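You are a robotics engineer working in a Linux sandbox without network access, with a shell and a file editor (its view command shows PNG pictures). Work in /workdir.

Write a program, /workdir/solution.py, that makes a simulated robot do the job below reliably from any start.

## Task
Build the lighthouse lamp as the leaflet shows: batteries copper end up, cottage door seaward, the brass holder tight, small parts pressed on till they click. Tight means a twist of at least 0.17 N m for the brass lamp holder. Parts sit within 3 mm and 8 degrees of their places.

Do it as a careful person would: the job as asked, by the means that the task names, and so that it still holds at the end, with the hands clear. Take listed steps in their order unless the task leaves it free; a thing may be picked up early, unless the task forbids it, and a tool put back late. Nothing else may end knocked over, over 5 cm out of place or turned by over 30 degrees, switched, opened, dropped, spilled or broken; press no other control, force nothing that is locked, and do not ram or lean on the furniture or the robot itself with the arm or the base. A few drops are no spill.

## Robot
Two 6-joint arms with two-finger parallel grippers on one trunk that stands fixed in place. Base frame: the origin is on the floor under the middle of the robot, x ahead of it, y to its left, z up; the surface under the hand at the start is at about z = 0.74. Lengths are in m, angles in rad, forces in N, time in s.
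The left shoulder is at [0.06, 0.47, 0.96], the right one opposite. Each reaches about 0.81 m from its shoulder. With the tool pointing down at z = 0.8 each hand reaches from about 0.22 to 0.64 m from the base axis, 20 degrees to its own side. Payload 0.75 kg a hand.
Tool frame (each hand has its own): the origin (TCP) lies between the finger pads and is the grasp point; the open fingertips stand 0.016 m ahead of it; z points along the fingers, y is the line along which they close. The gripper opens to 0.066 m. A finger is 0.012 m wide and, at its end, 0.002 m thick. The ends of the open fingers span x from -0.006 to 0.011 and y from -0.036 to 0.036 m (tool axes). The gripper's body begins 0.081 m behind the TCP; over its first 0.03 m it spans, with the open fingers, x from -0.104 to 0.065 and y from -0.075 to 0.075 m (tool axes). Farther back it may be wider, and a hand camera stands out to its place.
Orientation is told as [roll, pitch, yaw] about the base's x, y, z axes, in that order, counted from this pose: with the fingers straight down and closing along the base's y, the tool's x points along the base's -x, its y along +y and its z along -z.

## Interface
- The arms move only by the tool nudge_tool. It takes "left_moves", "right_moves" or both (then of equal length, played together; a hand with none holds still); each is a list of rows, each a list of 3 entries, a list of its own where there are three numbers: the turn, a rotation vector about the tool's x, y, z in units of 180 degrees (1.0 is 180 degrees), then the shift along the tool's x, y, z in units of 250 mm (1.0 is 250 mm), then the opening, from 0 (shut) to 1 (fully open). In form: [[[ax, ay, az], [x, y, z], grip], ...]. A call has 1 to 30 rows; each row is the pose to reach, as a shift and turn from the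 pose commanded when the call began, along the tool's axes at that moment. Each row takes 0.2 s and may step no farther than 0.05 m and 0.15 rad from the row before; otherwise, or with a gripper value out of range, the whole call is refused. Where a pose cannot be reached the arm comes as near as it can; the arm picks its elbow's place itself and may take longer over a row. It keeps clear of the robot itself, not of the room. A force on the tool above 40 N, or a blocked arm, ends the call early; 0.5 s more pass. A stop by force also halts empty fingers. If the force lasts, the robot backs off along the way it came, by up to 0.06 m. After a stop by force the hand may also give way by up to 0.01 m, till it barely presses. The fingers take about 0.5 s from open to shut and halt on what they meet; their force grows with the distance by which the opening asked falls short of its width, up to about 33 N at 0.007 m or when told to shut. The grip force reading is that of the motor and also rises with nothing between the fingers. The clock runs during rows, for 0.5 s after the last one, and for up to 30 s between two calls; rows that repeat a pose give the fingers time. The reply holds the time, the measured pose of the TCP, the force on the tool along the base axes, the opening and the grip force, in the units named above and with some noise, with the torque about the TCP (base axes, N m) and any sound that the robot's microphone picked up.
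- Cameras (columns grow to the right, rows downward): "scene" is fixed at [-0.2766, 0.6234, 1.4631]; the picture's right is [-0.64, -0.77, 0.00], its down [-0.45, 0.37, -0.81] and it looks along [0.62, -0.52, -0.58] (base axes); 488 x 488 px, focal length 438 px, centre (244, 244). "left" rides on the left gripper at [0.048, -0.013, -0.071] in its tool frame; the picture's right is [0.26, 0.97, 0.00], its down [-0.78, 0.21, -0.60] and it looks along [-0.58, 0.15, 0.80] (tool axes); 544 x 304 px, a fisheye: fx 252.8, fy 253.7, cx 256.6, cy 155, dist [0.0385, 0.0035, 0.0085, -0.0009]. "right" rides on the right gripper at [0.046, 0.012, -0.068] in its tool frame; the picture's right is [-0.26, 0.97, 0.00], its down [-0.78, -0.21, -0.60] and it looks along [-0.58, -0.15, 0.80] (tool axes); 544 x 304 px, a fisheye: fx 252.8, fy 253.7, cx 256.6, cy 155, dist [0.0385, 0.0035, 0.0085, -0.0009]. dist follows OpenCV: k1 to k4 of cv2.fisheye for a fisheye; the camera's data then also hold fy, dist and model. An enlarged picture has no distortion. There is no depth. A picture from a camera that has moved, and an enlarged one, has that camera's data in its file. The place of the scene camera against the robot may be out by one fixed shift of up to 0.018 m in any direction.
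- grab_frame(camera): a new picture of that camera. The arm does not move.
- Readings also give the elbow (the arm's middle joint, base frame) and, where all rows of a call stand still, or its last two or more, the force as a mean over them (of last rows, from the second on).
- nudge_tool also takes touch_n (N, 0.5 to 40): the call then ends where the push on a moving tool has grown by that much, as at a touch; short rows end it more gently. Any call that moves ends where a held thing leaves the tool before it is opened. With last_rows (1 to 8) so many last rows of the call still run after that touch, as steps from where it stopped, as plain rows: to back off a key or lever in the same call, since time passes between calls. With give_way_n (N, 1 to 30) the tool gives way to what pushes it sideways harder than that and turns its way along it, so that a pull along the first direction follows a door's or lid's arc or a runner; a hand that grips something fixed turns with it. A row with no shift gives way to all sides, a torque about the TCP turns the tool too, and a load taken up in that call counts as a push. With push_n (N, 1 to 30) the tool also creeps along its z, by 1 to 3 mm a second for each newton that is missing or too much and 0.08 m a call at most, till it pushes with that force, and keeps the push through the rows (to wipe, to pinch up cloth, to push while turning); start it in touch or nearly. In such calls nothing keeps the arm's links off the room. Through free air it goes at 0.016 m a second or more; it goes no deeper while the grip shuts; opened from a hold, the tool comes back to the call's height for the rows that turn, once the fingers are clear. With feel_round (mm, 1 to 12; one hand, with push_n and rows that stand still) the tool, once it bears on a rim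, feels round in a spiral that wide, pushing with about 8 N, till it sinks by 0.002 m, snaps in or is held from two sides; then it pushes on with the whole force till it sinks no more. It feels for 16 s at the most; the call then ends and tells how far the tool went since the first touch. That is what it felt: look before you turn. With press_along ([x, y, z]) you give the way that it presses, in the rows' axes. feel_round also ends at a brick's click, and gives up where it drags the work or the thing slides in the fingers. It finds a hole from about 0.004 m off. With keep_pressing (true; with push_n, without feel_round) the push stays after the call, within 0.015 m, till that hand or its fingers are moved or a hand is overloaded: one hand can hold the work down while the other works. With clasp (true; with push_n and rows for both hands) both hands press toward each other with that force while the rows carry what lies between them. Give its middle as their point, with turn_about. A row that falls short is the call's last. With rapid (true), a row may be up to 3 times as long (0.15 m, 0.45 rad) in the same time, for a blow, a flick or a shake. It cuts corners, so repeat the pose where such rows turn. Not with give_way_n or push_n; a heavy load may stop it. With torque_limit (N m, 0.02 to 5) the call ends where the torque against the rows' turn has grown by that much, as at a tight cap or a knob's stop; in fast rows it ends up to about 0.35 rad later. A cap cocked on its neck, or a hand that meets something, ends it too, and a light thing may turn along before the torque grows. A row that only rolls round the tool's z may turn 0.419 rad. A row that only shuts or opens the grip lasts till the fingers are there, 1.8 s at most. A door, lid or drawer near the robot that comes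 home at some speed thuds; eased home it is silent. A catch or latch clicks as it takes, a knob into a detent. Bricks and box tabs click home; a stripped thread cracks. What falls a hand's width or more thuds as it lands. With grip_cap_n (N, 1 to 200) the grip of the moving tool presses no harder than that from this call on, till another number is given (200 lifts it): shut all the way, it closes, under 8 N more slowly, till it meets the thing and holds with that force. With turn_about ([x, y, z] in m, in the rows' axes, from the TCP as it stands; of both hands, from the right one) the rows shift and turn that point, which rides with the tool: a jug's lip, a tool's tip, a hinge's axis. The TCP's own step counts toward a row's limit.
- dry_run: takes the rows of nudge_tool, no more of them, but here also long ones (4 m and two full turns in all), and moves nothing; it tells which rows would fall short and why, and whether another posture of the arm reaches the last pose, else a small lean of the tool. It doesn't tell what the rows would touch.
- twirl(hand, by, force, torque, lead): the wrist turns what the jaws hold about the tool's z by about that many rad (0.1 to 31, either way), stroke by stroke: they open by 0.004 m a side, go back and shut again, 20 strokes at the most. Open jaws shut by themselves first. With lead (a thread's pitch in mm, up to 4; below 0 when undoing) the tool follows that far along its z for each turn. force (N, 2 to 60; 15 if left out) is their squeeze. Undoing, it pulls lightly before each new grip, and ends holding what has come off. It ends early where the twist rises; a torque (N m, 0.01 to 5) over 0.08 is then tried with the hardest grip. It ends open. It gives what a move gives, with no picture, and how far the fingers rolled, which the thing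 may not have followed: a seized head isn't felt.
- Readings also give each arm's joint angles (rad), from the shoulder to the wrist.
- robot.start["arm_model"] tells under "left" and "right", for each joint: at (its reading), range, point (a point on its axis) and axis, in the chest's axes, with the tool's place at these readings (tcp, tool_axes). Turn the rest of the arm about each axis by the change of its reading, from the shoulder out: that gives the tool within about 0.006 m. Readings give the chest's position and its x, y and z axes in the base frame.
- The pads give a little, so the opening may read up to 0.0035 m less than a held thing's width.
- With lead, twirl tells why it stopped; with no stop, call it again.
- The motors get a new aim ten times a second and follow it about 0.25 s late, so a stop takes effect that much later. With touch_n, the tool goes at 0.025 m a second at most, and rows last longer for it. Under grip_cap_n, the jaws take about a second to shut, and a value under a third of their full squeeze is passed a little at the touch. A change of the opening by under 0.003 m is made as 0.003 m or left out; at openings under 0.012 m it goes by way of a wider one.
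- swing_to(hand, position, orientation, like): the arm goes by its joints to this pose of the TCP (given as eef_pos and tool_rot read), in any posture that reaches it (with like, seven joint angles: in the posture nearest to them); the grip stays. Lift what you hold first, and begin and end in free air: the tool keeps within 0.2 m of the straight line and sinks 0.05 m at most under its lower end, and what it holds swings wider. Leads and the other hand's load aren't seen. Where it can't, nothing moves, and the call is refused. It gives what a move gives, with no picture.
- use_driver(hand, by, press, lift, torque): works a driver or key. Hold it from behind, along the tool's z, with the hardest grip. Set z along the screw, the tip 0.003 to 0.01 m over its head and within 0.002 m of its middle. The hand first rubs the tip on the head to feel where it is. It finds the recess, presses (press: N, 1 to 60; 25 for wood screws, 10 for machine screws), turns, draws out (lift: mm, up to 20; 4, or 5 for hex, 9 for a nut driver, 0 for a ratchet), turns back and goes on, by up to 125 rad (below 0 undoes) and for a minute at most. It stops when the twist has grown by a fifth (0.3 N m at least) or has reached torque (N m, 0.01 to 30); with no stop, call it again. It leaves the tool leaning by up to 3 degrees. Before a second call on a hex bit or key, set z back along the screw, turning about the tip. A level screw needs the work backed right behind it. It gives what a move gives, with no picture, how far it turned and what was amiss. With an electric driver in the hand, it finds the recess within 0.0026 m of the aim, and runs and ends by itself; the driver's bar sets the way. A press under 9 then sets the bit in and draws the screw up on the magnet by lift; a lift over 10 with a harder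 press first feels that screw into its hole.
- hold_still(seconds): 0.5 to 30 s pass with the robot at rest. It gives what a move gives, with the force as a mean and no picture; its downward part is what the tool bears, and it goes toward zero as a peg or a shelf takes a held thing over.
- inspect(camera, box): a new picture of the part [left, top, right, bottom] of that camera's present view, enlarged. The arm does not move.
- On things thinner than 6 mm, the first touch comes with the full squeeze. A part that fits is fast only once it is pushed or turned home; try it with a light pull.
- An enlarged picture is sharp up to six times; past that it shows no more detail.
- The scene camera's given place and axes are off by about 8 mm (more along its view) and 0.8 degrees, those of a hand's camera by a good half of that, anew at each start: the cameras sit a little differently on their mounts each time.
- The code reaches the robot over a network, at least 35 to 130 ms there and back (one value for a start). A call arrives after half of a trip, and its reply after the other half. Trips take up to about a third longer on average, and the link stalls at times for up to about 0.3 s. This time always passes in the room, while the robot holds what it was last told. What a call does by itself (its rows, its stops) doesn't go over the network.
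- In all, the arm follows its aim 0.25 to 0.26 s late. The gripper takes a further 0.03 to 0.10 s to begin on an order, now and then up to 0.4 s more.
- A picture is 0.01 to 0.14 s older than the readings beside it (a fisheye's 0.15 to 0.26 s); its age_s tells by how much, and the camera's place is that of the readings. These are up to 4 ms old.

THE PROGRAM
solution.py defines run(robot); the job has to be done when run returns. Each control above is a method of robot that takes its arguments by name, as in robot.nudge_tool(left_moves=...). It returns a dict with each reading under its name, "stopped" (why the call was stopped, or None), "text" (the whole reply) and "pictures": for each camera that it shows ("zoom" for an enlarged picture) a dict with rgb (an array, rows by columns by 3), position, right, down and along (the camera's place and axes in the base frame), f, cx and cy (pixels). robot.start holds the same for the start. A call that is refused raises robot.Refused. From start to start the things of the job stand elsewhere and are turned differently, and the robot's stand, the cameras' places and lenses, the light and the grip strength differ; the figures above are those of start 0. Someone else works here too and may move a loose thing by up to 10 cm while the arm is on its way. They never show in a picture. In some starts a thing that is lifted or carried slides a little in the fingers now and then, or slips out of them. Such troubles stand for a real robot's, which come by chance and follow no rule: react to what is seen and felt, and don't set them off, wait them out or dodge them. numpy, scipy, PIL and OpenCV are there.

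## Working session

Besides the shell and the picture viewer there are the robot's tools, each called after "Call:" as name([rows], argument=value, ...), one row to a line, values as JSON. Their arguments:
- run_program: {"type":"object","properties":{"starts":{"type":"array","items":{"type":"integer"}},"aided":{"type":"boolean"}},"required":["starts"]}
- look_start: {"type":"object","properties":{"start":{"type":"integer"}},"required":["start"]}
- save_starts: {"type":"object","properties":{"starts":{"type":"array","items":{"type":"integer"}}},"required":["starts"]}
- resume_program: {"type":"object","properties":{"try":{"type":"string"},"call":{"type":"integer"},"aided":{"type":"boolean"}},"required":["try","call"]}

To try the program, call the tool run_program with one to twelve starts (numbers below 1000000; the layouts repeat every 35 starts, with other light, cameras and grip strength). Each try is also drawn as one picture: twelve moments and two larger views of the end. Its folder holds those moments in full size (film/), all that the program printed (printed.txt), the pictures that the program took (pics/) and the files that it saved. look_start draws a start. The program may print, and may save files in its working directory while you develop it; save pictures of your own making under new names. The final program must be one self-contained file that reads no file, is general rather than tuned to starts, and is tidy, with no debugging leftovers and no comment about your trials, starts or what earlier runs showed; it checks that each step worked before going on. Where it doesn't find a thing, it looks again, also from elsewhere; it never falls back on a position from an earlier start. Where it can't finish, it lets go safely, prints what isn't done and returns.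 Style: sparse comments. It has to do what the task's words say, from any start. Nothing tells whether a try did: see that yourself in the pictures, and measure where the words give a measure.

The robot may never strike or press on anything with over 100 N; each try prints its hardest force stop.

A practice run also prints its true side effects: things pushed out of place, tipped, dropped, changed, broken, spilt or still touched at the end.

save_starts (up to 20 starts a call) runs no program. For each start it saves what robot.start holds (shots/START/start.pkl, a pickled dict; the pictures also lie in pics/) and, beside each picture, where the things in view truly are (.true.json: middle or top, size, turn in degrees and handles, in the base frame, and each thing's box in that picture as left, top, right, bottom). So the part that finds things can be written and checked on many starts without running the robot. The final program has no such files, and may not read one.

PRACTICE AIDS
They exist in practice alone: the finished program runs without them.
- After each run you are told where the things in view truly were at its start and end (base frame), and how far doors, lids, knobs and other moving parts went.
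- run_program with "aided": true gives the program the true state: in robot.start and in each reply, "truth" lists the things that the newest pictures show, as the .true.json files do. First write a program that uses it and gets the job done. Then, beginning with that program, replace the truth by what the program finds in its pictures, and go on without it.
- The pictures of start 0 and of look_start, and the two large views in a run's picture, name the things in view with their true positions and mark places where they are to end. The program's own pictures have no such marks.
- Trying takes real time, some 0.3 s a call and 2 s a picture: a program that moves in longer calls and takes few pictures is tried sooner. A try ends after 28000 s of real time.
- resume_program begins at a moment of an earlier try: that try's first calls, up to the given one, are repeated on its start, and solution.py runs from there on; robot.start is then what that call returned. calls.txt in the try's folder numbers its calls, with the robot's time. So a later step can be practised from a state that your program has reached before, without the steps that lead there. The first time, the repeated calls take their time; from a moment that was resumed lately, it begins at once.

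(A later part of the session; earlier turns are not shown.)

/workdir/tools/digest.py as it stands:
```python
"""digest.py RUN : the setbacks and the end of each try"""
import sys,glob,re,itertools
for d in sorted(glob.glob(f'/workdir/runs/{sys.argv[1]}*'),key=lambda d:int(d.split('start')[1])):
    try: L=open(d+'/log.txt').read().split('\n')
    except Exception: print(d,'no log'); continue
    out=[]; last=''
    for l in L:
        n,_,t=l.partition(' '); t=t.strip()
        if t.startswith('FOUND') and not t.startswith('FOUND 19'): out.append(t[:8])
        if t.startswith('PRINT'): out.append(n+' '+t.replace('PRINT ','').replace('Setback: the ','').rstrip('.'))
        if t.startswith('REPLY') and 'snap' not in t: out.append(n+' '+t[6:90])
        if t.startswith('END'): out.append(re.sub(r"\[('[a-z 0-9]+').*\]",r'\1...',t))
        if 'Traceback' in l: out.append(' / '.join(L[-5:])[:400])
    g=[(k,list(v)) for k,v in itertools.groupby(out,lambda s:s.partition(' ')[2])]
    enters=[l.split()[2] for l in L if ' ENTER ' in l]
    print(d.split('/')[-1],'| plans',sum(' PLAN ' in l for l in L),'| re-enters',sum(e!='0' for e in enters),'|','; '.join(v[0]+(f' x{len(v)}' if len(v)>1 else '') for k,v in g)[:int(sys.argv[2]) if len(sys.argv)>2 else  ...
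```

Call:
run_program(starts=[29,0,1,2,3,4,7,8,9])

```text
start 29: the program ran to its end; ended at 1490 s after 853 calls; force stops 0; side effects: none; picture: runs/046_start29/film.png
truly, at the start (base frame, m): tower ring middle [0.231, 0.277, 0.754], turned 116.0 degrees; tower ring middle [0.549, 0.048, 0.754], turned 110.0 degrees; tower ring middle [0.487, 0.155, 0.754], turned -7.0 degrees; tower ring middle [0.559, 0.472, 0.754], turned 96.0 degrees; tower ring middle [0.63, 0.299, 0.754], turned 70.0 degrees; night light battery middle [0.489, -0.44, 0.765], turned -5.0 degrees; night light battery middle [0.437, -0.162, 0.765], turned -152.0 degrees; night light battery middle [0.538, -0.113, 0.765], turned 50.0 degrees; lighthouse gallery middle [0.492, 0.241, 0.749], turned 18.0 degrees; lantern glass middle [0.285, 0.362, 0.767], turned 5.0 degrees; lantern dome middle [0.514, 0.363, 0.759], turned 80.0 degrees; toy cottage middle [0.62, -0.326, 0.769], turned 2.0 degrees; cottage roof middle [0.396, -0.415, 0.758], turned 118.0 degrees; brass lamp holder middle [0.386, 0.369, 0.751], turned 66.0 degrees; night light bulb middle [0.199, -0.186, 0.748], turned -115.0 degrees; brass finial middle [0.339, -0.177, 0.747], turned 65.0 degrees
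truly, at the end (base frame, m): tower ring middle [0.432, 0.057, 0.782], turned 172.0 degrees; tower ring middle [0.433, 0.057, 0.804], turned 76.0 degrees; tower ring middle [0.433, 0.057, 0.826], turned 100.0 degrees; tower ring middle [0.433, 0.057, 0.848], turned -59.0 degrees; tower ring middle [0.433, 0.057, 0.87], turned 59.0 degrees; night light battery middle [0.436, -0.045, 0.787], turned -52.0 degrees; night light battery middle [0.436, -0.023, 0.787], turned 64.0 degrees; lighthouse gallery middle [0.433, 0.056, 0.887], turned 113.0 degrees; lantern glass middle [0.433, 0.057, 0.917], turned 133.0 degrees; lantern dome middle [0.434, 0.058, 0.956], turned 166.0 degrees; toy cottage middle [0.435, -0.046, 0.791], turned -91.0 degrees; cottage roof middle [0.435, -0.046, 0.832], turned 89.0 degrees; brass lamp holder middle [0.432, 0.057, 0.901], turned 152.0 degrees; night light bulb middle [0.432, 0.057, 0.919], turned -170.0 degrees; brass finial middle [0.434, 0.058, 0.977], turned -157.0 degrees; toy buoy middle [0.367, 0.014, 0.777], turned -176.0 degrees

start 0: the program ran to its end; ended at 1469 s after 807 calls; force stops 0; side effects: none; picture: runs/046_start0/film.png
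truly, at the start (base frame, m): tower ring middle [0.523, 0.375, 0.754], turned -83.0 degrees; tower ring middle [0.283, 0.185, 0.754], turned 31.0 degrees; tower ring middle [0.354, 0.348, 0.754], turned 92.0 degrees; tower ring middle [0.501, 0.158, 0.754], turned -146.0 degrees; tower ring middle [0.236, 0.086, 0.754], turned -160.0 degrees; night light battery middle [0.607, -0.371, 0.765], turned 108.0 degrees; night light battery middle [0.328, -0.273, 0.765], turned -161.0 degrees; night light battery middle [0.52, 0.044, 0.765], turned -2.0 degrees; lighthouse gallery middle [0.493, 0.46, 0.749], turned 179.0 degrees; lantern glass middle [0.328, 0.485, 0.767], turned 140.0 degrees; lantern dome middle [0.408, 0.157, 0.759], turned -170.0 degrees; toy cottage middle [0.259, -0.026, 0.769], turned 169.0 degrees; cottage roof middle [0.299, -0.183, 0.758], turned -147.0 degrees; brass lamp holder middle [0.397, 0.224, 0.751], turned 55.0 degrees; night light bulb middle [0.307, 0.042, 0.748], turned -53.0 degrees; brass finial middle [0.214, -0.184, 0.747], turned -176.0 degrees
truly, at the end (base frame, m): tower ring middle [0.433, 0.057, 0.782], turned -102.0 degrees; tower ring middle [0.432, 0.058, 0.804], turned 38.0 degrees; tower ring middle [0.432, 0.058, 0.826], turned 90.0 degrees; tower ring middle [0.431, 0.058, 0.848], turned -138.0 degrees; tower ring middle [0.432, 0.058, 0.87], turned -93.0 degrees; night light battery middle [0.436, -0.022, 0.787], turned -31.0 degrees; lighthouse gallery middle [0.432, 0.057, 0.887], turned -3.0 degrees; lantern glass middle [0.432, 0.058, 0.917], turned -160.0 degrees; lantern dome middle [0.432, 0.058, 0.956], turned -103.0 degrees; toy cottage middle [0.436, -0.046, 0.791], turned -91.0 degrees; cottage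 roof middle [0.435, -0.046, 0.832], turned -91.0 degrees; brass lamp holder middle [0.432, 0.057, 0.901], turned -80.0 degrees; night light bulb middle [0.432, 0.057, 0.919], turned -149.0 degrees; brass finial middle [0.432, 0.058, 0.977], turned -156.0 degrees; toy buoy middle [0.367, 0.015, 0.777], turned -155.0 degrees; chimney pot middle [0.435, -0.046, 0.853], turned 169.0 degrees

start 1: the program ran to its end; ended at 1480 s after 820 calls; force stops 0; side effects: none; picture: runs/046_start1/film.png
truly, at the start (base frame, m): tower ring middle [0.583, 0.261, 0.754], turned -14.0 degrees; tower ring middle [0.236, 0.201, 0.754], turned -34.0 degrees; tower ring middle [0.499, 0.581, 0.754], turned -4.0 degrees; tower ring middle [0.327, 0.309, 0.754], turned 2.0 degrees; tower ring middle [0.398, 0.54, 0.754], turned 44.0 degrees; night light battery middle [0.228, -0.027, 0.765], turned -49.0 degrees; night light battery middle [0.481, -0.005, 0.765], turned -42.0 degrees; night light battery middle [0.323, -0.021, 0.765], turned -134.0 degrees; lighthouse gallery middle [0.309, 0.521, 0.749], turned 133.0 degrees; lantern glass middle [0.549, 0.442, 0.767], turned 35.0 degrees; lantern dome middle [0.355, 0.395, 0.759], turned -51.0 degrees; toy cottage middle [0.313, -0.096, 0.769], turned -102.0 degrees; cottage roof middle [0.415, -0.207, 0.758], turned 4.0 degrees; brass lamp holder middle [0.517, 0.239, 0.751], turned -80.0 degrees; night light bulb middle [0.538, -0.004, 0.748], turned 164.0 degrees; brass finial middle [0.512, 0.101, 0.747], turned -48.0 degrees
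truly, at the end (base frame, m): tower ring middle [0.433, 0.207, 0.782], turned -73.0 degrees; tower ring middle [0.433, 0.206, 0.804], turned 15.0 degrees; tower ring middle [0.434, 0.206, 0.826], turned -68.0 degrees; tower ring middle [0.433, 0.206, 0.848], turned 120.0 degrees; tower ring middle [0.433, 0.206, 0.87], turned 10.0 degrees; night light battery middle [0.433, 0.084, 0.787], turned 43.0 degrees; night light battery middle [0.435, 0.128, 0.787], turned 53.0 degrees; night light battery middle [0.434, 0.106, 0.787], turned -150.0 degrees; lighthouse gallery middle [0.433, 0.207, 0.887], turned 140.0 degrees; lantern glass middle [0.434, 0.207, 0.917], turned -106.0 degrees; lantern dome middle [0.434, 0.207, 0.956], turned 58.0 degrees; toy cottage middle [0.434, 0.105, 0.791], turned -92.0 degrees; cottage roof middle [0.434, 0.104, 0.832], turned -92.0 degrees; brass lamp holder middle [0.432, 0.208, 0.901], turned -88.0 degrees; night light bulb middle [0.432, 0.208, 0.919], turned -89.0 degrees; toy buoy middle [0.367, 0.166, 0.777], turned -91.0 degrees

start 2: the program ran to its end; ended at 1446 s after 823 calls; force stops 0; side effects: none; picture: runs/046_start2/film.png
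truly, at the start (base frame, m): tower ring middle [0.404, 0.139, 0.754], turned 101.0 degrees; tower ring middle [0.29, 0.115, 0.754], turned -61.0 degrees; tower ring middle [0.564, 0.233, 0.754], turned 18.0 degrees; tower ring middle [0.379, 0.271, 0.754], turned 68.0 degrees; tower ring middle [0.311, 0.381, 0.754], turned -51.0 degrees; night light battery middle [0.437, -0.521, 0.765], turned -3.0 degrees; night light battery middle [0.565, -0.1, 0.765], turned -65.0 degrees; night light battery middle [0.565, -0.056, 0.765], turned 116.0 degrees; lighthouse gallery middle [0.556, 0.414, 0.749], turned -99.0 degrees; lantern glass middle [0.47, 0.233, 0.767], turned 100.0 degrees; lantern dome middle [0.267, 0.238, 0.759], turned 149.0 degrees; toy cottage middle [0.436, -0.264, 0.769], turned -52.0 degrees; cottage roof middle [0.435, -0.372, 0.758], turned -157.0 degrees; brass lamp holder middle [0.563, 0.035, 0.751], turned 26.0 degrees; night light bulb middle [0.616, -0.282, 0.748], turned -161.0 degrees; brass finial middle [0.633, 0.027, 0.747], turned -32.0 degrees
truly, at the end (base frame, m): tower ring middle [0.479, 0.008, 0.782], turned -38.0 degrees; tower ring middle [0.479, 0.008, 0.804], turned -23.0 degrees; tower ring middle [0.477, 0.008, 0.826], turned 67.0 degrees; tower ring middle [0.477, 0.008, 0.848], turned 173.0 degrees; tower ring middle [0.478, 0.008, 0.87], turned 44.0 degrees; lighthouse gallery middle [0.478, 0.008, 0.887], turned -20.0 degrees; lantern glass middle [0.477, 0.009, 0.917], turned -11.0 degrees; lantern dome middle [0.476, 0.009, 0.956], turned -111.0 degrees; toy cottage middle [0.485, -0.094, 0.791], turned -89.0 degrees; cottage roof middle [0.485, -0.095, 0.832], turned -89.0 degrees; brass lamp holder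 middle [0.479, 0.008, 0.901], turned 115.0 degrees; brass finial middle [0.476, 0.009, 0.977], turned 98.0 degrees; toy buoy middle [0.415, -0.037, 0.777], turned 177.0 degrees; chimney pot middle [0.485, -0.095, 0.853], turned -93.0 degrees; toy boat middle [0.419, -0.099, 0.773], turned 90.0 degrees

start 3: the program ran to its end; ended at 2196 s after 1309 calls; force stops 0; side effects: none; picture: runs/046_start3/film.png
truly, at the start (base frame, m): tower ring middle [0.58, 0.474, 0.754], turned 10.0 degrees; tower ring middle [0.342, 0.079, 0.754], turned 121.0 degrees; tower ring middle [0.618, 0.22, 0.754], turned -27.0 degrees; tower ring middle [0.669, 0.423, 0.754], turned -165.0 degrees; tower ring middle [0.327, 0.304, 0.754], turned -72.0 degrees; night light battery middle [0.748, -0.244, 0.765], turned -48.0 degrees; night light battery middle [0.637, -0.063, 0.765], turned 180.0 degrees; night light battery middle [0.759, -0.337, 0.765], turned -140.0 degrees; lighthouse gallery middle [0.424, 0.39, 0.749], turned -14.0 degrees; lantern glass middle [0.542, 0.249, 0.767], turned 94.0 degrees; lantern dome middle [0.407, 0.196, 0.759], turned -126.0 degrees; toy cottage middle [0.343, -0.311, 0.769], turned 30.0 degrees; cottage roof middle [0.501, -0.396, 0.758], turned -49.0 degrees; brass lamp holder middle [0.575, 0.378, 0.751], turned 170.0 degrees; night light bulb middle [0.604, -0.005, 0.748], turned 6.0 degrees; brass finial middle [0.349, -0.009, 0.747], turned -147.0 degrees
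truly, at the end (base frame, m): tower ring middle [0.535, 0.057, 0.782], turned -15.0 degrees; tower ring middle [0.536, 0.057, 0.804], turned -178.0 degrees; tower ring middle [0.535, 0.055, 0.826], turned -59.0 degrees; tower ring middle [0.536, 0.056, 0.848], turned -143.0 degrees; tower ring middle [0.535, 0.056, 0.87], turned -3.0 degrees; night light battery middle [0.541, -0.023, 0.787], turned -146.0 degrees; lighthouse gallery middle [0.535, 0.056, 0.887], turned 57.0 degrees; lantern glass middle [0.362, 0.301, 0.767], turned -161.0 degrees; lantern dome middle [0.419, 0.471, 0.759], turned -36.0 degrees; toy cottage middle [0.541, -0.045, 0.791], turned -89.0 degrees; cottage roof middle [0.541, -0.045, 0.832], turned -89.0 degrees; brass lamp holder middle [0.535, 0.057, 0.901], turned -154.0 degrees; night light bulb middle [0.604, -0.005, 0.748], turned 6.0 degrees; brass finial middle [0.42, -0.467, 0.747], turned 109.0 degrees; toy buoy middle [0.471, 0.013, 0.777], turned -140.0 degrees; chimney pot middle [0.541, -0.045, 0.853], turned -100.0 degrees

start 4: the program ran to its end; ended at 1523 s after 837 calls; force stops 0; side effects: none; picture: runs/046_start4/film.png
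truly, at the start (base frame, m): tower ring middle [0.441, 0.447, 0.754], turned 105.0 degrees; tower ring middle [0.251, 0.418, 0.754], turned -62.0 degrees; tower ring middle [0.248, 0.577, 0.754], turned 8.0 degrees; tower ring middle [0.35, 0.454, 0.754], turned -82.0 degrees; tower ring middle [0.528, 0.288, 0.754], turned 131.0 degrees; night light battery middle [0.239, -0.017, 0.765], turned 142.0 degrees; night light battery middle [0.496, -0.03, 0.765], turned 124.0 degrees; night light battery middle [0.38, -0.067, 0.765], turned 131.0 degrees; lighthouse gallery middle [0.437, 0.276, 0.749], turned -132.0 degrees; lantern glass middle [0.683, 0.385, 0.767], turned 111.0 degrees; lantern dome middle [0.226, 0.213, 0.759], turned -49.0 degrees; toy cottage middle [0.578, 0.022, 0.769], turned -35.0 degrees; cottage roof middle [0.375, -0.268, 0.758], turned 23.0 degrees; brass lamp holder middle [0.313, 0.322, 0.751], turned -25.0 degrees; night light bulb middle [0.599, -0.195, 0.748], turned -99.0 degrees; brass finial middle [0.548, 0.204, 0.747], turned -70.0 degrees
truly, at the end (base frame, m): tower ring middle [0.431, 0.156, 0.782], turned 85.0 degrees; tower ring middle [0.432, 0.155, 0.804], turned -66.0 degrees; tower ring middle [0.432, 0.155, 0.826], turned -104.0 degrees; tower ring middle [0.432, 0.155, 0.848], turned 128.0 degrees; tower ring middle [0.431, 0.155, 0.87], turned -28.0 degrees; night light battery middle [0.435, 0.077, 0.787], turned -154.0 degrees; lighthouse gallery middle [0.431, 0.155, 0.887], turned 66.0 degrees; lantern glass middle [0.43, 0.156, 0.917], turned 156.0 degrees; lantern dome middle [0.43, 0.156, 0.956], turned 141.0 degrees; toy cottage middle [0.435, 0.054, 0.791], turned -91.0 degrees; cottage roof middle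 [0.434, 0.053, 0.832], turned -91.0 degrees; brass lamp holder middle [0.431, 0.156, 0.901], turned -2.0 degrees; night light bulb middle [0.431, 0.156, 0.919], turned -151.0 degrees; brass finial middle [0.43, 0.156, 0.977], turned -177.0 degrees; toy buoy middle [0.366, 0.113, 0.777], turned -41.0 degrees; chimney pot middle [0.434, 0.053, 0.853], turned -81.0 degrees

start 7: the program ran to its end; ended at 1603 s after 863 calls; force stops 0; side effects: none; picture: runs/046_start7/film.png
truly, at the start (base frame, m): tower ring middle [0.401, 0.564, 0.754], turned 170.0 degrees; tower ring middle [0.316, 0.051, 0.754], turned 86.0 degrees; tower ring middle [0.463, 0.446, 0.754], turned 93.0 degrees; tower ring middle [0.275, 0.396, 0.754], turned -179.0 degrees; tower ring middle [0.308, 0.236, 0.754], turned 122.0 degrees; night light battery middle [0.644, -0.048, 0.765], turned -98.0 degrees; night light battery middle [0.343, -0.207, 0.765], turned -21.0 degrees; night light battery middle [0.267, -0.174, 0.765], turned 24.0 degrees; lighthouse gallery middle [0.594, 0.396, 0.749], turned -162.0 degrees; lantern glass middle [0.488, 0.323, 0.767], turned -17.0 degrees; lantern dome middle [0.408, 0.269, 0.759], turned 99.0 degrees; toy cottage middle [0.448, -0.117, 0.769], turned -105.0 degrees; cottage roof middle [0.458, -0.291, 0.758], turned 43.0 degrees; brass lamp holder middle [0.588, 0.137, 0.751], turned 64.0 degrees; night light bulb middle [0.54, -0.037, 0.748], turned 79.0 degrees; brass finial middle [0.606, 0.272, 0.747], turned -64.0 degrees
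truly, at the end (base frame, m): tower ring middle [0.48, 0.157, 0.782], turned 171.0 degrees; tower ring middle [0.48, 0.157, 0.804], turned 96.0 degrees; tower ring middle [0.481, 0.158, 0.826], turned -123.0 degrees; tower ring middle [0.481, 0.158, 0.848], turned -139.0 degrees; tower ring middle [0.48, 0.157, 0.87], turned -64.0 degrees; lighthouse gallery middle [0.48, 0.157, 0.887], turned 97.0 degrees; lantern glass middle [0.479, 0.157, 0.917], turned 73.0 degrees; lantern dome middle [0.479, 0.157, 0.956], turned -32.0 degrees; toy cottage middle [0.484, 0.054, 0.791], turned -90.0 degrees; cottage roof middle [0.485, 0.053, 0.832], turned -90.0 degrees; brass lamp holder middle [0.479, 0.157, 0.901], turned 139.0 degrees; night light bulb middle [0.479, 0.157, 0.919], turned -144.0 degrees; brass finial middle [0.479, 0.157, 0.977], turned 59.0 degrees; toy buoy middle [0.415, 0.113, 0.777], turned -144.0 degrees; chimney pot middle [0.485, 0.053, 0.853], turned -94.0 degrees; toy boat middle [0.418, 0.051, 0.773], turned -91.0 degrees

start 8: the program ran to its end; ended at 1450 s after 809 calls; force stops 0; side effects: none; picture: runs/046_start8/film.png
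truly, at the start (base frame, m): tower ring middle [0.524, 0.337, 0.754], turned -3.0 degrees; tower ring middle [0.416, 0.341, 0.754], turned -67.0 degrees; tower ring middle [0.324, 0.477, 0.754], turned -21.0 degrees; tower ring middle [0.337, 0.323, 0.754], turned 77.0 degrees; tower ring middle [0.339, 0.17, 0.754], turned 86.0 degrees; night light battery middle [0.636, -0.298, 0.765], turned -162.0 degrees; night light battery middle [0.324, -0.31, 0.765], turned 75.0 degrees; night light battery middle [0.62, -0.333, 0.765], turned -58.0 degrees; lighthouse gallery middle [0.52, 0.153, 0.749], turned 1.0 degrees; lantern glass middle [0.594, 0.177, 0.767], turned -41.0 degrees; lantern dome middle [0.516, 0.414, 0.759], turned -98.0 degrees; toy cottage middle [0.264, -0.317, 0.769], turned -99.0 degrees; cottage roof middle [0.442, -0.445, 0.758], turned -59.0 degrees; brass lamp holder middle [0.423, 0.164, 0.751], turned -163.0 degrees; night light bulb middle [0.369, -0.359, 0.748], turned -99.0 degrees; brass finial middle [0.629, -0.103, 0.747], turned -68.0 degrees
truly, at the end (base frame, m): tower ring middle [0.477, 0.063, 0.782], turned -142.0 degrees; tower ring middle [0.476, 0.064, 0.804], turned -47.0 degrees; tower ring middle [0.476, 0.065, 0.826], turned 85.0 degrees; tower ring middle [0.476, 0.065, 0.848], turned 162.0 degrees; tower ring middle [0.476, 0.064, 0.87], turned -162.0 degrees; night light battery middle [0.491, -0.037, 0.787], turned 3.0 degrees; lighthouse gallery middle [0.476, 0.064, 0.887], turned 38.0 degrees; lantern glass middle [0.476, 0.064, 0.917], turned -62.0 degrees; lantern dome middle [0.476, 0.065, 0.956], turned -27.0 degrees; toy cottage middle [0.491, -0.038, 0.791], turned -85.0 degrees; cottage roof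 middle [0.491, -0.037, 0.832], turned -85.0 degrees; brass lamp holder middle [0.477, 0.063, 0.901], turned -78.0 degrees; night light bulb middle [0.477, 0.063, 0.919], turned -155.0 degrees; brass finial middle [0.476, 0.065, 0.977], turned -78.0 degrees; toy buoy middle [0.417, 0.013, 0.777], turned -173.0 degrees; chimney pot middle [0.491, -0.037, 0.853], turned -86.0 degrees

start 9: the program ran to its end; ended at 1554 s after 864 calls; force stops 0; side effects: none; picture: runs/046_start9/film.png
truly, at the start (base frame, m): tower ring middle [0.346, 0.387, 0.754], turned -48.0 degrees; tower ring middle [0.285, 0.125, 0.754], turned 177.0 degrees; tower ring middle [0.428, 0.607, 0.754], turned 67.0 degrees; tower ring middle [0.518, 0.464, 0.754], turned -114.0 degrees; tower ring middle [0.496, 0.294, 0.754], turned 84.0 degrees; night light battery middle [0.618, 0.094, 0.765], turned 15.0 degrees; night light battery middle [0.299, -0.238, 0.765], turned 156.0 degrees; night light battery middle [0.282, 0.063, 0.765], turned -11.0 degrees; lighthouse gallery middle [0.3, 0.594, 0.749], turned 40.0 degrees; lantern glass middle [0.574, 0.574, 0.767], turned -44.0 degrees; lantern dome middle [0.328, 0.288, 0.759], turned 60.0 degrees; toy cottage middle [0.705, -0.168, 0.769], turned 108.0 degrees; cottage roof middle [0.482, -0.363, 0.758], turned 39.0 degrees; brass lamp holder middle [0.622, 0.345, 0.751], turned 163.0 degrees; night light bulb middle [0.444, -0.151, 0.748], turned 32.0 degrees; brass finial middle [0.368, 0.52, 0.747], turned 149.0 degrees
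truly, at the end (base frame, m): tower ring middle [0.478, 0.157, 0.782], turned -42.0 degrees; tower ring middle [0.477, 0.158, 0.804], turned -144.0 degrees; tower ring middle [0.477, 0.158, 0.826], turned 16.0 degrees; tower ring middle [0.476, 0.158, 0.848], turned 75.0 degrees; tower ring middle [0.477, 0.158, 0.87], turned 113.0 degrees; night light battery middle [0.484, 0.056, 0.787], turned 88.0 degrees; lighthouse gallery middle [0.477, 0.158, 0.887], turned 36.0 degrees; lantern glass middle [0.477, 0.158, 0.917], turned -169.0 degrees; lantern dome middle [0.477, 0.158, 0.956], turned -71.0 degrees; toy cottage middle [0.484, 0.056, 0.791], turned -90.0 degrees; cottage roof middle [0.484, 0.057, 0.832], turned -90.0 degrees; brass lamp holder middle [0.478, 0.157, 0.901], turned 93.0 degrees; night light bulb middle [0.478, 0.157, 0.919], turned 101.0 degrees; brass finial middle [0.477, 0.158, 0.977], turned 78.0 degrees; toy buoy middle [0.414, 0.113, 0.777], turned -84.0 degrees; chimney pot middle [0.484, 0.057, 0.853], turned -90.0 degrees
```

```bash
cd /workdir && ls && wc -l src/*.py && python3 tools/digest.py 046 900
```

```text
exp
pics
runs
shots
solution.py
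src
src_038
src_040
src_042
src_044
start0
tools
v
   103 src/a_geo.py
    99 src/b_mesh.py
   181 src/c_parts.py
   179 src/d_view.py
   219 src/e_arm.py
   102 src/f_see.py
   103 src/g_room.py
   162 src/h_plan.py
   222 src/i_survey.py
   244 src/j_hands.py
   367 src/k_job.py
  1981 total
046_start0 | plans 28 | re-enters 0 | 179 buoy has moved x2; 248 boat is not where it was; 760 finial has moved; END [] 3008 s real 160 s cpu 387 MB
046_start1 | plans 21 | re-enters 1 | 815 nudge_tool stopped in row 3 (left hand): the held thing left the tool; the commanded; 815 left arm was held up; END [] 3050 s real 151 s cpu 383 MB
046_start2 | plans 22 | re-enters 0 | 217 buoy has moved; 713 bulb has moved; END [] 2977 s real 141 s cpu 382 MB
046_start3 | plans 23 | re-enters 2 | 156 battery is not seen in its place; 708 holder is not seen in its place; 732 bulb is not where it was; 808 bulb is not to be found; 925 bulb cannot be brought to its place; 1001 bulb is not to be found; 1071 bulb is not where it was; 1147 bulb cannot be brought to its place; 1223 bulb is not to be found; 1293 bulb is not where it was; 1301 bulb is not to be found x4; END 'bulb'... 3693 s real 271 s cpu 565 MB
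046_start4 | plans 24 | re-enters 0 | 179 buoy has moved; END [] 2958 s real 144 s cpu 388 MB
046_start7 | plans 24 | re-enters 1 | 101 holder is not where it was; 202 buoy has moved; 379 chimney is not seen in its place; END [] 3293 s real 169 s cpu 382 MB
046_start8 | plans 21 | re-enters 1 | END [] 3080 s real 131 s cpu 378 MB
046_start9 | plans 25 | re-enters 4 | 101 battery has moved; 850 finial is not seen in its place; END [] 3235 s real 157 s cpu 648 MB
046_start29 | plans 23 | re-enters 1 | END [] 2906 s real 135 s cpu 387 MB
```

```bash
cd /workdir && cat src/k_job.py
```

```text
# ---------------------------------------------------------------- the job

TIGHT = 0.17


def slanted(tool, foot, way, slant, along, up):
    """The tool's pose when the part in it leans toward a level direction about its foot, and is shifted that way and up."""
    return pose(foot + way * along + UP * up, rot(np.cross(UP, way) * slant)) @ shifted(tool, -foot)


def levelled(T, nominal):
    """The nominal pose with the place and the turn about the vertical that T has."""
    return pose([*T[:2, 3], nominal[2, 3]], rot_z(yaw_of(T)))


class Builder(Hands):
    done, unsure = 0, False

    def clicked(self):
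        return [sound for sound in self.sounds if sound in ("snap", "click", "pop")][-1:] in (["snap"], ["click"])

    def carrier(self, seat):
        return next((other for other in self.built if other.kind.name == seat.on), None)

    def goal(self, seat):
        under = self.carrier(seat)
        return self.built[under].T @ inv(under.T) @ seat.T if under else self.base @ seat.T

    def shift_base(self, T):
        change = levelled(T, self.base) @ inv(self.base)
        self.base = change @ self.base
        for thing in self.built.values():
            thing.T = change @ thing.T

    def track_base(self, view, spread, reaches, rough=None):
        """Fits the base with all that is built on it to a picture."""
        lamp = Mesh.joined([(BASE, np.eye(4))] + [(thing.mesh, inv(self.base) @ thing.T) for thing in self.built.values()])
        view.blockers = view.blockers[:1] + [(thing.mesh, thing.T) for thing in [view.arm.held, *self.loose] if thing]
        fit = Fit(view, lamp, self.base if rough is None else rough, [spread, spread, 0.0004, 0.002, 0.002, 2 * spread], reaches)
        if fit.score > 0.6 and fit.count > 50:
            self.shift_base(fit.T)
        return fit

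    def check_base(self):
        """Looks at the lamp with a free camera, and finds it anew if it has been moved."""
        for seat, thing in self.built.items():
            thing.T = levelled(self.base @ seat.T, thing.T)
        for distance in (0.25, 0.32):
            middle = self.base[:3, 3] + UP * 0.03
            view = self.viewer(middle, distance).look(middle, 0.2)
            if self.track_base(view, 0.004, (12, 6, 3, 3)).score > 0.6:
                return
            view.weigh_colours()
            evidence, T = spot_base(view)
            if evidence > 200 and self.track_base(view, 0.02, (24, 16, 10, 6, 3, 3), T).score > 0.6:
                return
        raise Trouble("the base is not to be seen")

    def locate(self, view, seat):
        """Measures how a part stands in its seat."""
        thing, goal = self.built[seat], self.goal(seat)
        fit = Fit(view, thing.mesh, thing.T, [0.002] * 3 + [0.02] * 3, (24, 12, 6, 3))
        T = alike(thing.kind, fit.T, goal)
        off = gap(T, goal)
        play = 1.5 if seat.crown else 1.0
        if fit.score < 0.55 or norm(off[:2]) > 0.007 or off[2] > 0.0026 * play or norm(off[3:]) > 0.09 * play:
            raise Trouble(f"the {seat.kind.name} is not seen in its place")
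        thing.T = shifted(levelled(T, goal), UP * off[2] * (seat is HOLDER))

    def check_last(self):
        """Looks at the part last put in from two sides, and counts it as loose again if it is not in its seat."""
        seat, thing = list(self.built.items())[-1]
        if thing.fast or seat.crown and self.clicked():
            return
        for faces in ((), np.array([(0, 1, 0), (0, -1, 0)])):
            view = self.look_at(self.viewer(thing.middle, 0.17, faces), thing)
            with contextlib.suppress(Trouble):
                return self.locate(view, seat)
        self.loose.append(self.built.pop(seat))
        self.done, thing.T = len(self.built), Fit(view, thing.mesh, thing.T, [0.005] * 3 + [0.1] * 3, (40, 24, 12, 6, 3)).T

    def fetch(self, seat):
        """Gets a part for this seat into a hand that can bring it there."""
        self.seek(seat.kind)
        goal = self.goal(seat)
        thing = min((thing for thing in self.loose if thing.kind is seat.kind), key=lambda thing: norm(thing.middle - goal[:3, 3]))
        if seat.kind in self.upset and not thing.examined:
            self.examine(thing)
        for _ in range(8):
            if seat.kind.name in MARKS and not thing.ends_known and len(lays_of(thing)) == 1:
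                self.tell_ends(thing)
            leg = plan(self.arms, self.heights(thing), thing, goal, lambda: self.free_spots(seat.kind))
            if leg is None:
                self.make_way(thing, goal)
                continue
            arm, tool, halt = leg
            self.pick(arm, thing, tool)
            if halt is None:
                return arm
            self.set_down(arm, self.bring(arm, halt.T, (0.08, -0.08, 0.17, -0.17))[0], halt.settled.T)
            self.confirm(self.look_at(arm, thing, 2.5), thing)
        raise Trouble(f"the {seat.kind.name} does not come into a good grip")

    def make_way(self, thing, goal):
        """Hauls a part that no proper grip brings to its goal, or else what is nearest to the part or the goal."""
        def distance(other):
            return min(norm((other.middle - point)[:2]) for point in (thing.middle, goal[:3, 3]))

        if not thing.examined:
            self.examine(thing)
        elif not any(self.haul(other) for other in sorted(self.loose, key=distance) if other.hauls_left and distance(other) < 0.2):
            self.refute(thing, "cannot be brought to its place")

    def clear_ahead(self):
        """Moves out the parts that the growing lamp would put out of reach."""
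        for k, seat in enumerate(SEATS):
            lamp = [(other.kind.mesh, self.base @ other.T) for other in SEATS[:k] if other not in self.built]
            for thing in [thing for thing in self.loose if thing.kind is seat.kind and thing.hauls_left]:
                if lamp and norm(thing.middle - self.base[:3, 3]) < 0.3:
                    now, later = (pick_up(self.arms, Heights(self.ground, self.solids(thing) + more), thing).costs.min() for more in ([], lamp))
                    if later > min(now + 1.5, 20):
                        self.haul(thing)

    def take_aim(self, arm, seat, tool):
        """Measures the held part and what is to carry it in one picture; gives the tool's pose for the seat."""
        view = self.check_hold(arm)
        self.track_base(view, 0.001, (12, 6, 3, 3))
        under = self.carrier(seat)
        if under:
            thing = self.built[under]
            view.blockers += [(other.mesh, other.T) for other in self.built.values() if other is not thing]
            fit = Fit(view, thing.mesh, thing.T, [0.0007, 0.0007, 0.0004, 0.003, 0.003, 0.01], (8, 4, 3))
            if fit.score > 0.55 and fit.count > 40:
                thing.T = levelled(fit.T, thing.T)
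        return self.tool_for(arm, self.goal(seat), tool)

    def slides(self, arm, seat, tool):
        """The level directions in which a slanted part may be slid into its fit, the roomiest first."""
        goal, size = self.goal(seat), seat.kind.size
        ways = rot_z(np.arange(8) * math.pi / 4)[:, 0]
        if seat.kind.turns:
            ways = np.array([goal[:3, :3] @ unit([i / size[0], j / size[1], 0]) for i in (1, -1) for j in (1, -1)])
        tools = np.array([slanted(tool, goal[:3, 3], way, seat.slant, -0.003, seat.entry) for way in ways])
        top = seat.kind.mesh.V[seat.kind.mesh.V[:, 2] > 0.6 * size[2]]
        costs = stance_costs(arm, self.heights(), tools, seat.kind.width, 0.01, False)
        costs += 0.01 / np.maximum(self.heights().clearance(tools, apply(arm.hold, top)), 0.001)
        return ways[np.argsort(costs)[:np.isfinite(costs).sum()]]

    def enter(self, arm, seat, tool, attempt):
        """One try at starting the part into its fit. A slanted part dips its low edge in and is slid up against it."""
        foot = self.goal(seat)[:3, 3]
        ways = self.slides(arm, seat, tool)[:4] if seat.slant else []
        if len(ways):
            way, dip = ways[attempt % len(ways)], abs(seat.slant) * seat.kind.size[0]
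            for _ in range(3):
                hover = slanted(tool, foot, way, seat.slant, -0.0025, seat.entry + dip + 0.002)
                arm.line(hover, 0.004)
                if norm((arm.tool - hover)[:2, 3]) < 0.0012:
                    break
            steps = ((1, -2.5, 1.5), (1, -2.5, 0), (1, -2, -0.5), (1, -1, -0.7), (1, 0, -0.9), (1, 1, -1.1), (1, 2, -1.3), (1, 2.5, -1.6),
                     (1, 2.5, -2), (0.9, 1.5, -2.5), (0.6, 1, -3), (0.3, 0.5, -3.5), (0, 0, -4))
            path = [slanted(tool, foot, way, seat.slant * part, along * MM, seat.entry + up * MM) for part, along, up in steps]
            arm.follow(arm.inverse(np.array(path)), force=1.5)
        else:
            aim = shifted(tool, rot_z(2.4 * attempt)[0] * 0.0005 * math.sqrt(attempt))
            for up in (0.003, 0.0025, 0.002, 0.0015):
                arm.line(shifted(aim, UP * (seat.entry + up)), 0.004)
                if norm((arm.tool - aim)[:2, 3]) < 0.0008:
                    break
            arm.sink(shifted(aim, UP * (seat.entry - 0.004)), 0.0013)
        return arm.tool[2, 3] - tool[2, 3] < seat.entry - (0.001 if seat.crown else 0.0022)

    def push_home(self, arm, seat, tool):
        """Lowers a part that is in its fit and presses it; tells whether it is down."""
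        def height():
            return arm.tool[2, 3] - tool[2, 3]

        if seat.slant:
            tool = pose([*arm.tool[:2, 3], tool[2, 3]], tool[:3, :3])
        stalls = 0
        while height() > 0.0045 and stalls < 3:
            before = height()
            if stalls:
                arm.sink(shifted(tool, UP * (before - 0.005)), 0.0006 + 0.0006 * stalls)
            else:
                arm.line(shifted(tool, UP * (before - 0.005)), 0.002, force=1.5)
            stalls += before - height() < 0.002
        for force in range(4, 25 if seat.crown else 13, 4):
            arm.press(shifted(tool, UP * height()), force)
            if self.clicked() or height() < (0.001 if force > 4 and not seat.crown else -0.002) or force > 8 and height() > 0.003:
                break
        arm.press(arm.tool, 1)
        self.check_hold(arm)
        return self.clicked() or arm.held.T[2, 3] - self.goal(seat)[2, 3] < (0.003 if seat.crown else 0.0022)

    def insert(self, arm, seat):
        tool, rise = self.bring(arm, self.goal(seat))
        fit = self.track_base(arm.look(self.base[:3, 3], 1.0), 0.004, (16, 8, 4, 3))
        if fit.score < 0.5 and fit.count > 25:
            raise Trouble("the base is not where it was")
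        tool = self.tool_for(arm, self.goal(seat), tool)
        if rise > seat.entry + 0.03:
            arm.line(shifted(tool, UP * (rise - 0.006)), 0.006)
        for attempt in range(8):
            arm.line(shifted(tool, UP * (seat.entry + 0.012)), 0.012)
            tool = self.take_aim(arm, seat, tool)
            if self.enter(arm, seat, tool, attempt) and self.push_home(arm, seat, tool):
                return self.leave(arm, seat, rise)
        arm.held.ends_known = False
        raise Trouble(f"the {seat.kind.name} does not go in")

    def leave(self, arm, seat, rise):
        tool = arm.tool
        self.built[seat] = self.let_go(arm)
        view = self.look_at(arm, self.built[seat])
        arm.line(shifted(tool, UP * rise), 0.015)
        self.locate(view, seat)

    def stance_over(self, thing, point, opening):
        """The arm and tool pose with the fingertips at a point of a part, as upright as can be and with their edges level."""
        turns = np.radians(np.arange(0, 360, 15))
        leans = np.array([rot_about(0, side) @ rot_y(ahead) for side in np.radians(np.arange(-50, 51, 5)) for ahead in (-0.2, -0.1, 0, 0.1, 0.2)])
        tools = pose(point, rot_z(turns)[:, None] @ leans @ DOWN_TOOL).reshape(-1, 4, 4) @ pose([-0.004, 0, -0.0161])
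        costs = np.array([stance_costs(arm, self.heights(thing), tools, opening, 0.025, False) for arm in self.arms]) + 20 * tools[:, 2, 0] ** 2
        if not np.isfinite(costs.min()):
            raise Trouble(f"the top of the {thing.kind.name} is out of reach")
        k, best = np.unravel_index(costs.argmin(), costs.shape)
        return self.arms[k], tools[best]

    def press_top(self, seat):
        """Presses a part that stands on its peg home with the fingertips."""
        thing, (opening, height) = self.built[seat], np.array(seat.crown) * MM
        arm, tool = self.stance_over(thing, apply(thing.T, UP * height), opening)
        arm.opening, was = 0.03, thing.middle
        self.travel(arm, arm.inverse(shifted(tool, UP * 0.025)))
        self.locate(self.look_at(arm, thing), seat)
        tool = shifted(tool, (thing.middle - was) * (1, 1, 0) + UP * 0.002)
        arm.fingers(opening)
        arm.line(shifted(tool, UP * 0.009), 0.006)
        arm.settle(shifted(tool, UP * 0.008))
        arm.line(shifted(tool, -UP * 0.001), 0.0015, force=1.5)
        for force in (8, 14, 19, 24, 28, 31):
            off = arm.tool[:3, 3] - tool[:3, 3]
            if self.clicked() or norm(off[:2]) > 0.005 or not arm.press(shifted(tool, UP * off[2]), force, 0.0001 * force * (force > 8)):
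                break
        arm.sync()
        arm.press(arm.tool, 1)
        arm.line(shifted(tool, UP * 0.025), 0.008, learn=False)
        if not self.clicked():
            raise Trouble(f"the {seat.kind.name} has not clicked")

    def stroke_on(self, thing):
        """The arm, its first tool pose and the angle of the best stroke for turning a part clockwise."""
        holds = holds_of(thing.kind)[2::3]
        tools = spins_of(thing.kind, thing.T) @ inv(holds)[:, None]
        costs = np.array([stance_costs(arm, self.heights(thing), tools, slack(thing.kind), 0.025, False) for arm in self.arms])
        steps = np.arange(3, 19)
        means = np.array([np.mean([np.roll(costs, k, 2) for k in range(count + 1)], 0) + 16 / count for count in steps])
        if not np.isfinite(means.min()):
            raise Trouble(f"the {thing.kind.name} cannot be turned")
        count, k, hold, first = np.unravel_index(means.argmin(), means.shape)
        return self.arms[k], tools[hold, first], math.radians(10 * steps[count])

    def twist(self, arm, thing, tool, reach):
        """Turns the gripped part in short steps till it is tight; gives the highest twist met.
        The twist is the lesser of what the motors read and what the wrist's lag tells."""
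        gripped, foot = arm.tool, thing.T[:3, 3]
        first, hold = pose(gripped[:3, 3] - foot, tool[:3, :3]), inv(gripped) @ thing.T
        anchor = levelled(self.goal(HOLDER), thing.T)[:3, 3]
        turned, calm, strained, peak, narrowest = 0.0, 1.0, 0.0, 0.0, arm.width
        while turned < reach - 0.01 and peak < TIGHT + 0.08 and strained < 0.4 and arm.width > thing.kind.width - 0.004:
            step = min(0.3 if calm >= 1 else 0.09, reach - turned)
            axis = anchor + ((arm.tool @ hold)[:3, 3] - anchor) * (0.5, 0.5, 0.9)
            path = pose(axis, rot_z(-turned - np.linspace(0, step, 4)[1:])) @ first
            arm.follow(arm.inverse(path), force=2)
            twist = min(arm.reply[arm.hand + "_wrist_torque"][2], gap(arm.tool, path[-1])[5] * STIFFNESS[5] / first[2, 2] ** 2)
            turned, peak, narrowest = turned + step, max(peak, twist), min(narrowest, arm.width)
            calm = 0.0 if twist > 0.09 or arm.width > narrowest + 0.0005 else calm + step
            strained += min(step, 0.09) * (twist > TIGHT)
        return peak, turned

    def tighten(self):
        """Screws the holder down stroke by stroke, taking a new grip in between."""
        thing = self.built[HOLDER]
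        arm, tool, reach = self.stroke_on(thing)
        hold, arm.opening, stalls = inv(thing.T) @ tool, slack(thing.kind), 0
        self.travel(arm, arm.inverse(shifted(tool, UP * 0.025)))
        self.locate(self.look_at(arm, thing), HOLDER)
        arm.line(thing.T @ hold, 0.006)
        for _ in range(math.ceil(7 * 2 * math.pi / reach)):
            self.locate(self.look_at(arm, thing), HOLDER)
            arm.settle(thing.T @ hold)
            arm.fingers(0)
            thing.fast = True
            peak, turned = self.twist(arm, thing, thing.T @ hold, reach)
            arm.fingers(slack(thing.kind))
            stalls += peak > 0.12
            if peak > TIGHT + 0.04 or stalls > 5:
                break
            arm.follow(arm.inverse(thing.T @ spin(-np.linspace(turned, 0, math.ceil(turned / 0.13) + 2)[1:]) @ hold), learn=False)
        arm.line(shifted(arm.tool, UP * 0.025), 0.008)
        if peak <= TIGHT + 0.04:
            raise Trouble("the holder is not tight")
        self.unsure = True

    def advance(self):
        """Does the next step of the leaflet."""
        seat = SEATS[self.done]
        if seat not in self.built:
            self.insert(self.fetch(seat), seat)
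        if seat.crown and not self.clicked():
            self.press_top(seat)
        if seat is HOLDER:
            self.tighten()
        self.built[seat].fast |= bool(seat.crown)
        self.sounds.clear()
        self.done += 1

    def recover(self):
        """Empties the hands, and sees how the lamp stands. A part that has clicked in or slipped out over its seat is left there."""
        for arm, seat in itertools.product(self.arms, SEATS[self.done:][:1]):
            arm.sync()
            if arm.held and arm.held.kind is seat.kind and norm((arm.tool @ arm.hold - self.goal(seat))[:2, 3]) < 0.02:
                if arm.empty or self.clicked():
                    self.built[seat] = self.let_go(arm)
                    self.built[seat].T = self.goal(seat)
        self.free_hands()
        if self.base is not None:
            self.check_base()
        if self.built:
            self.check_last()

    def persist(self, tries, step):
        """Does a step, and again with emptied hands if it goes wrong; tells whether it was done."""
        for _ in range(tries):
            try:
                if self.unsure:
                    self.recover()
                self.unsure = False
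                step()
                return True
            except Trouble as trouble:
                print(f"Setback: {trouble}.")
                self.unsure = True
        return False

    def withdraw(self):
        self.free_hands()
        for arm in self.arms:
            self.park(arm)

    def build(self):
        if self.base is not None or self.persist(3, self.survey):
            for _ in range(len(SEATS) + 6):
                self.persist(3, self.clear_ahead)
                if not self.persist(12, self.advance) or self.done == len(SEATS):
                    break
        for _ in range(4):
            with contextlib.suppress(Trouble):
                return self.withdraw()


def run(robot):
    builder = Builder(robot)
    builder.build()
    undone = ", ".join(seat.kind.name for seat in SEATS[builder.done:])
    print(f"Not done: {undone}." if undone else "The lamp is built.")
```

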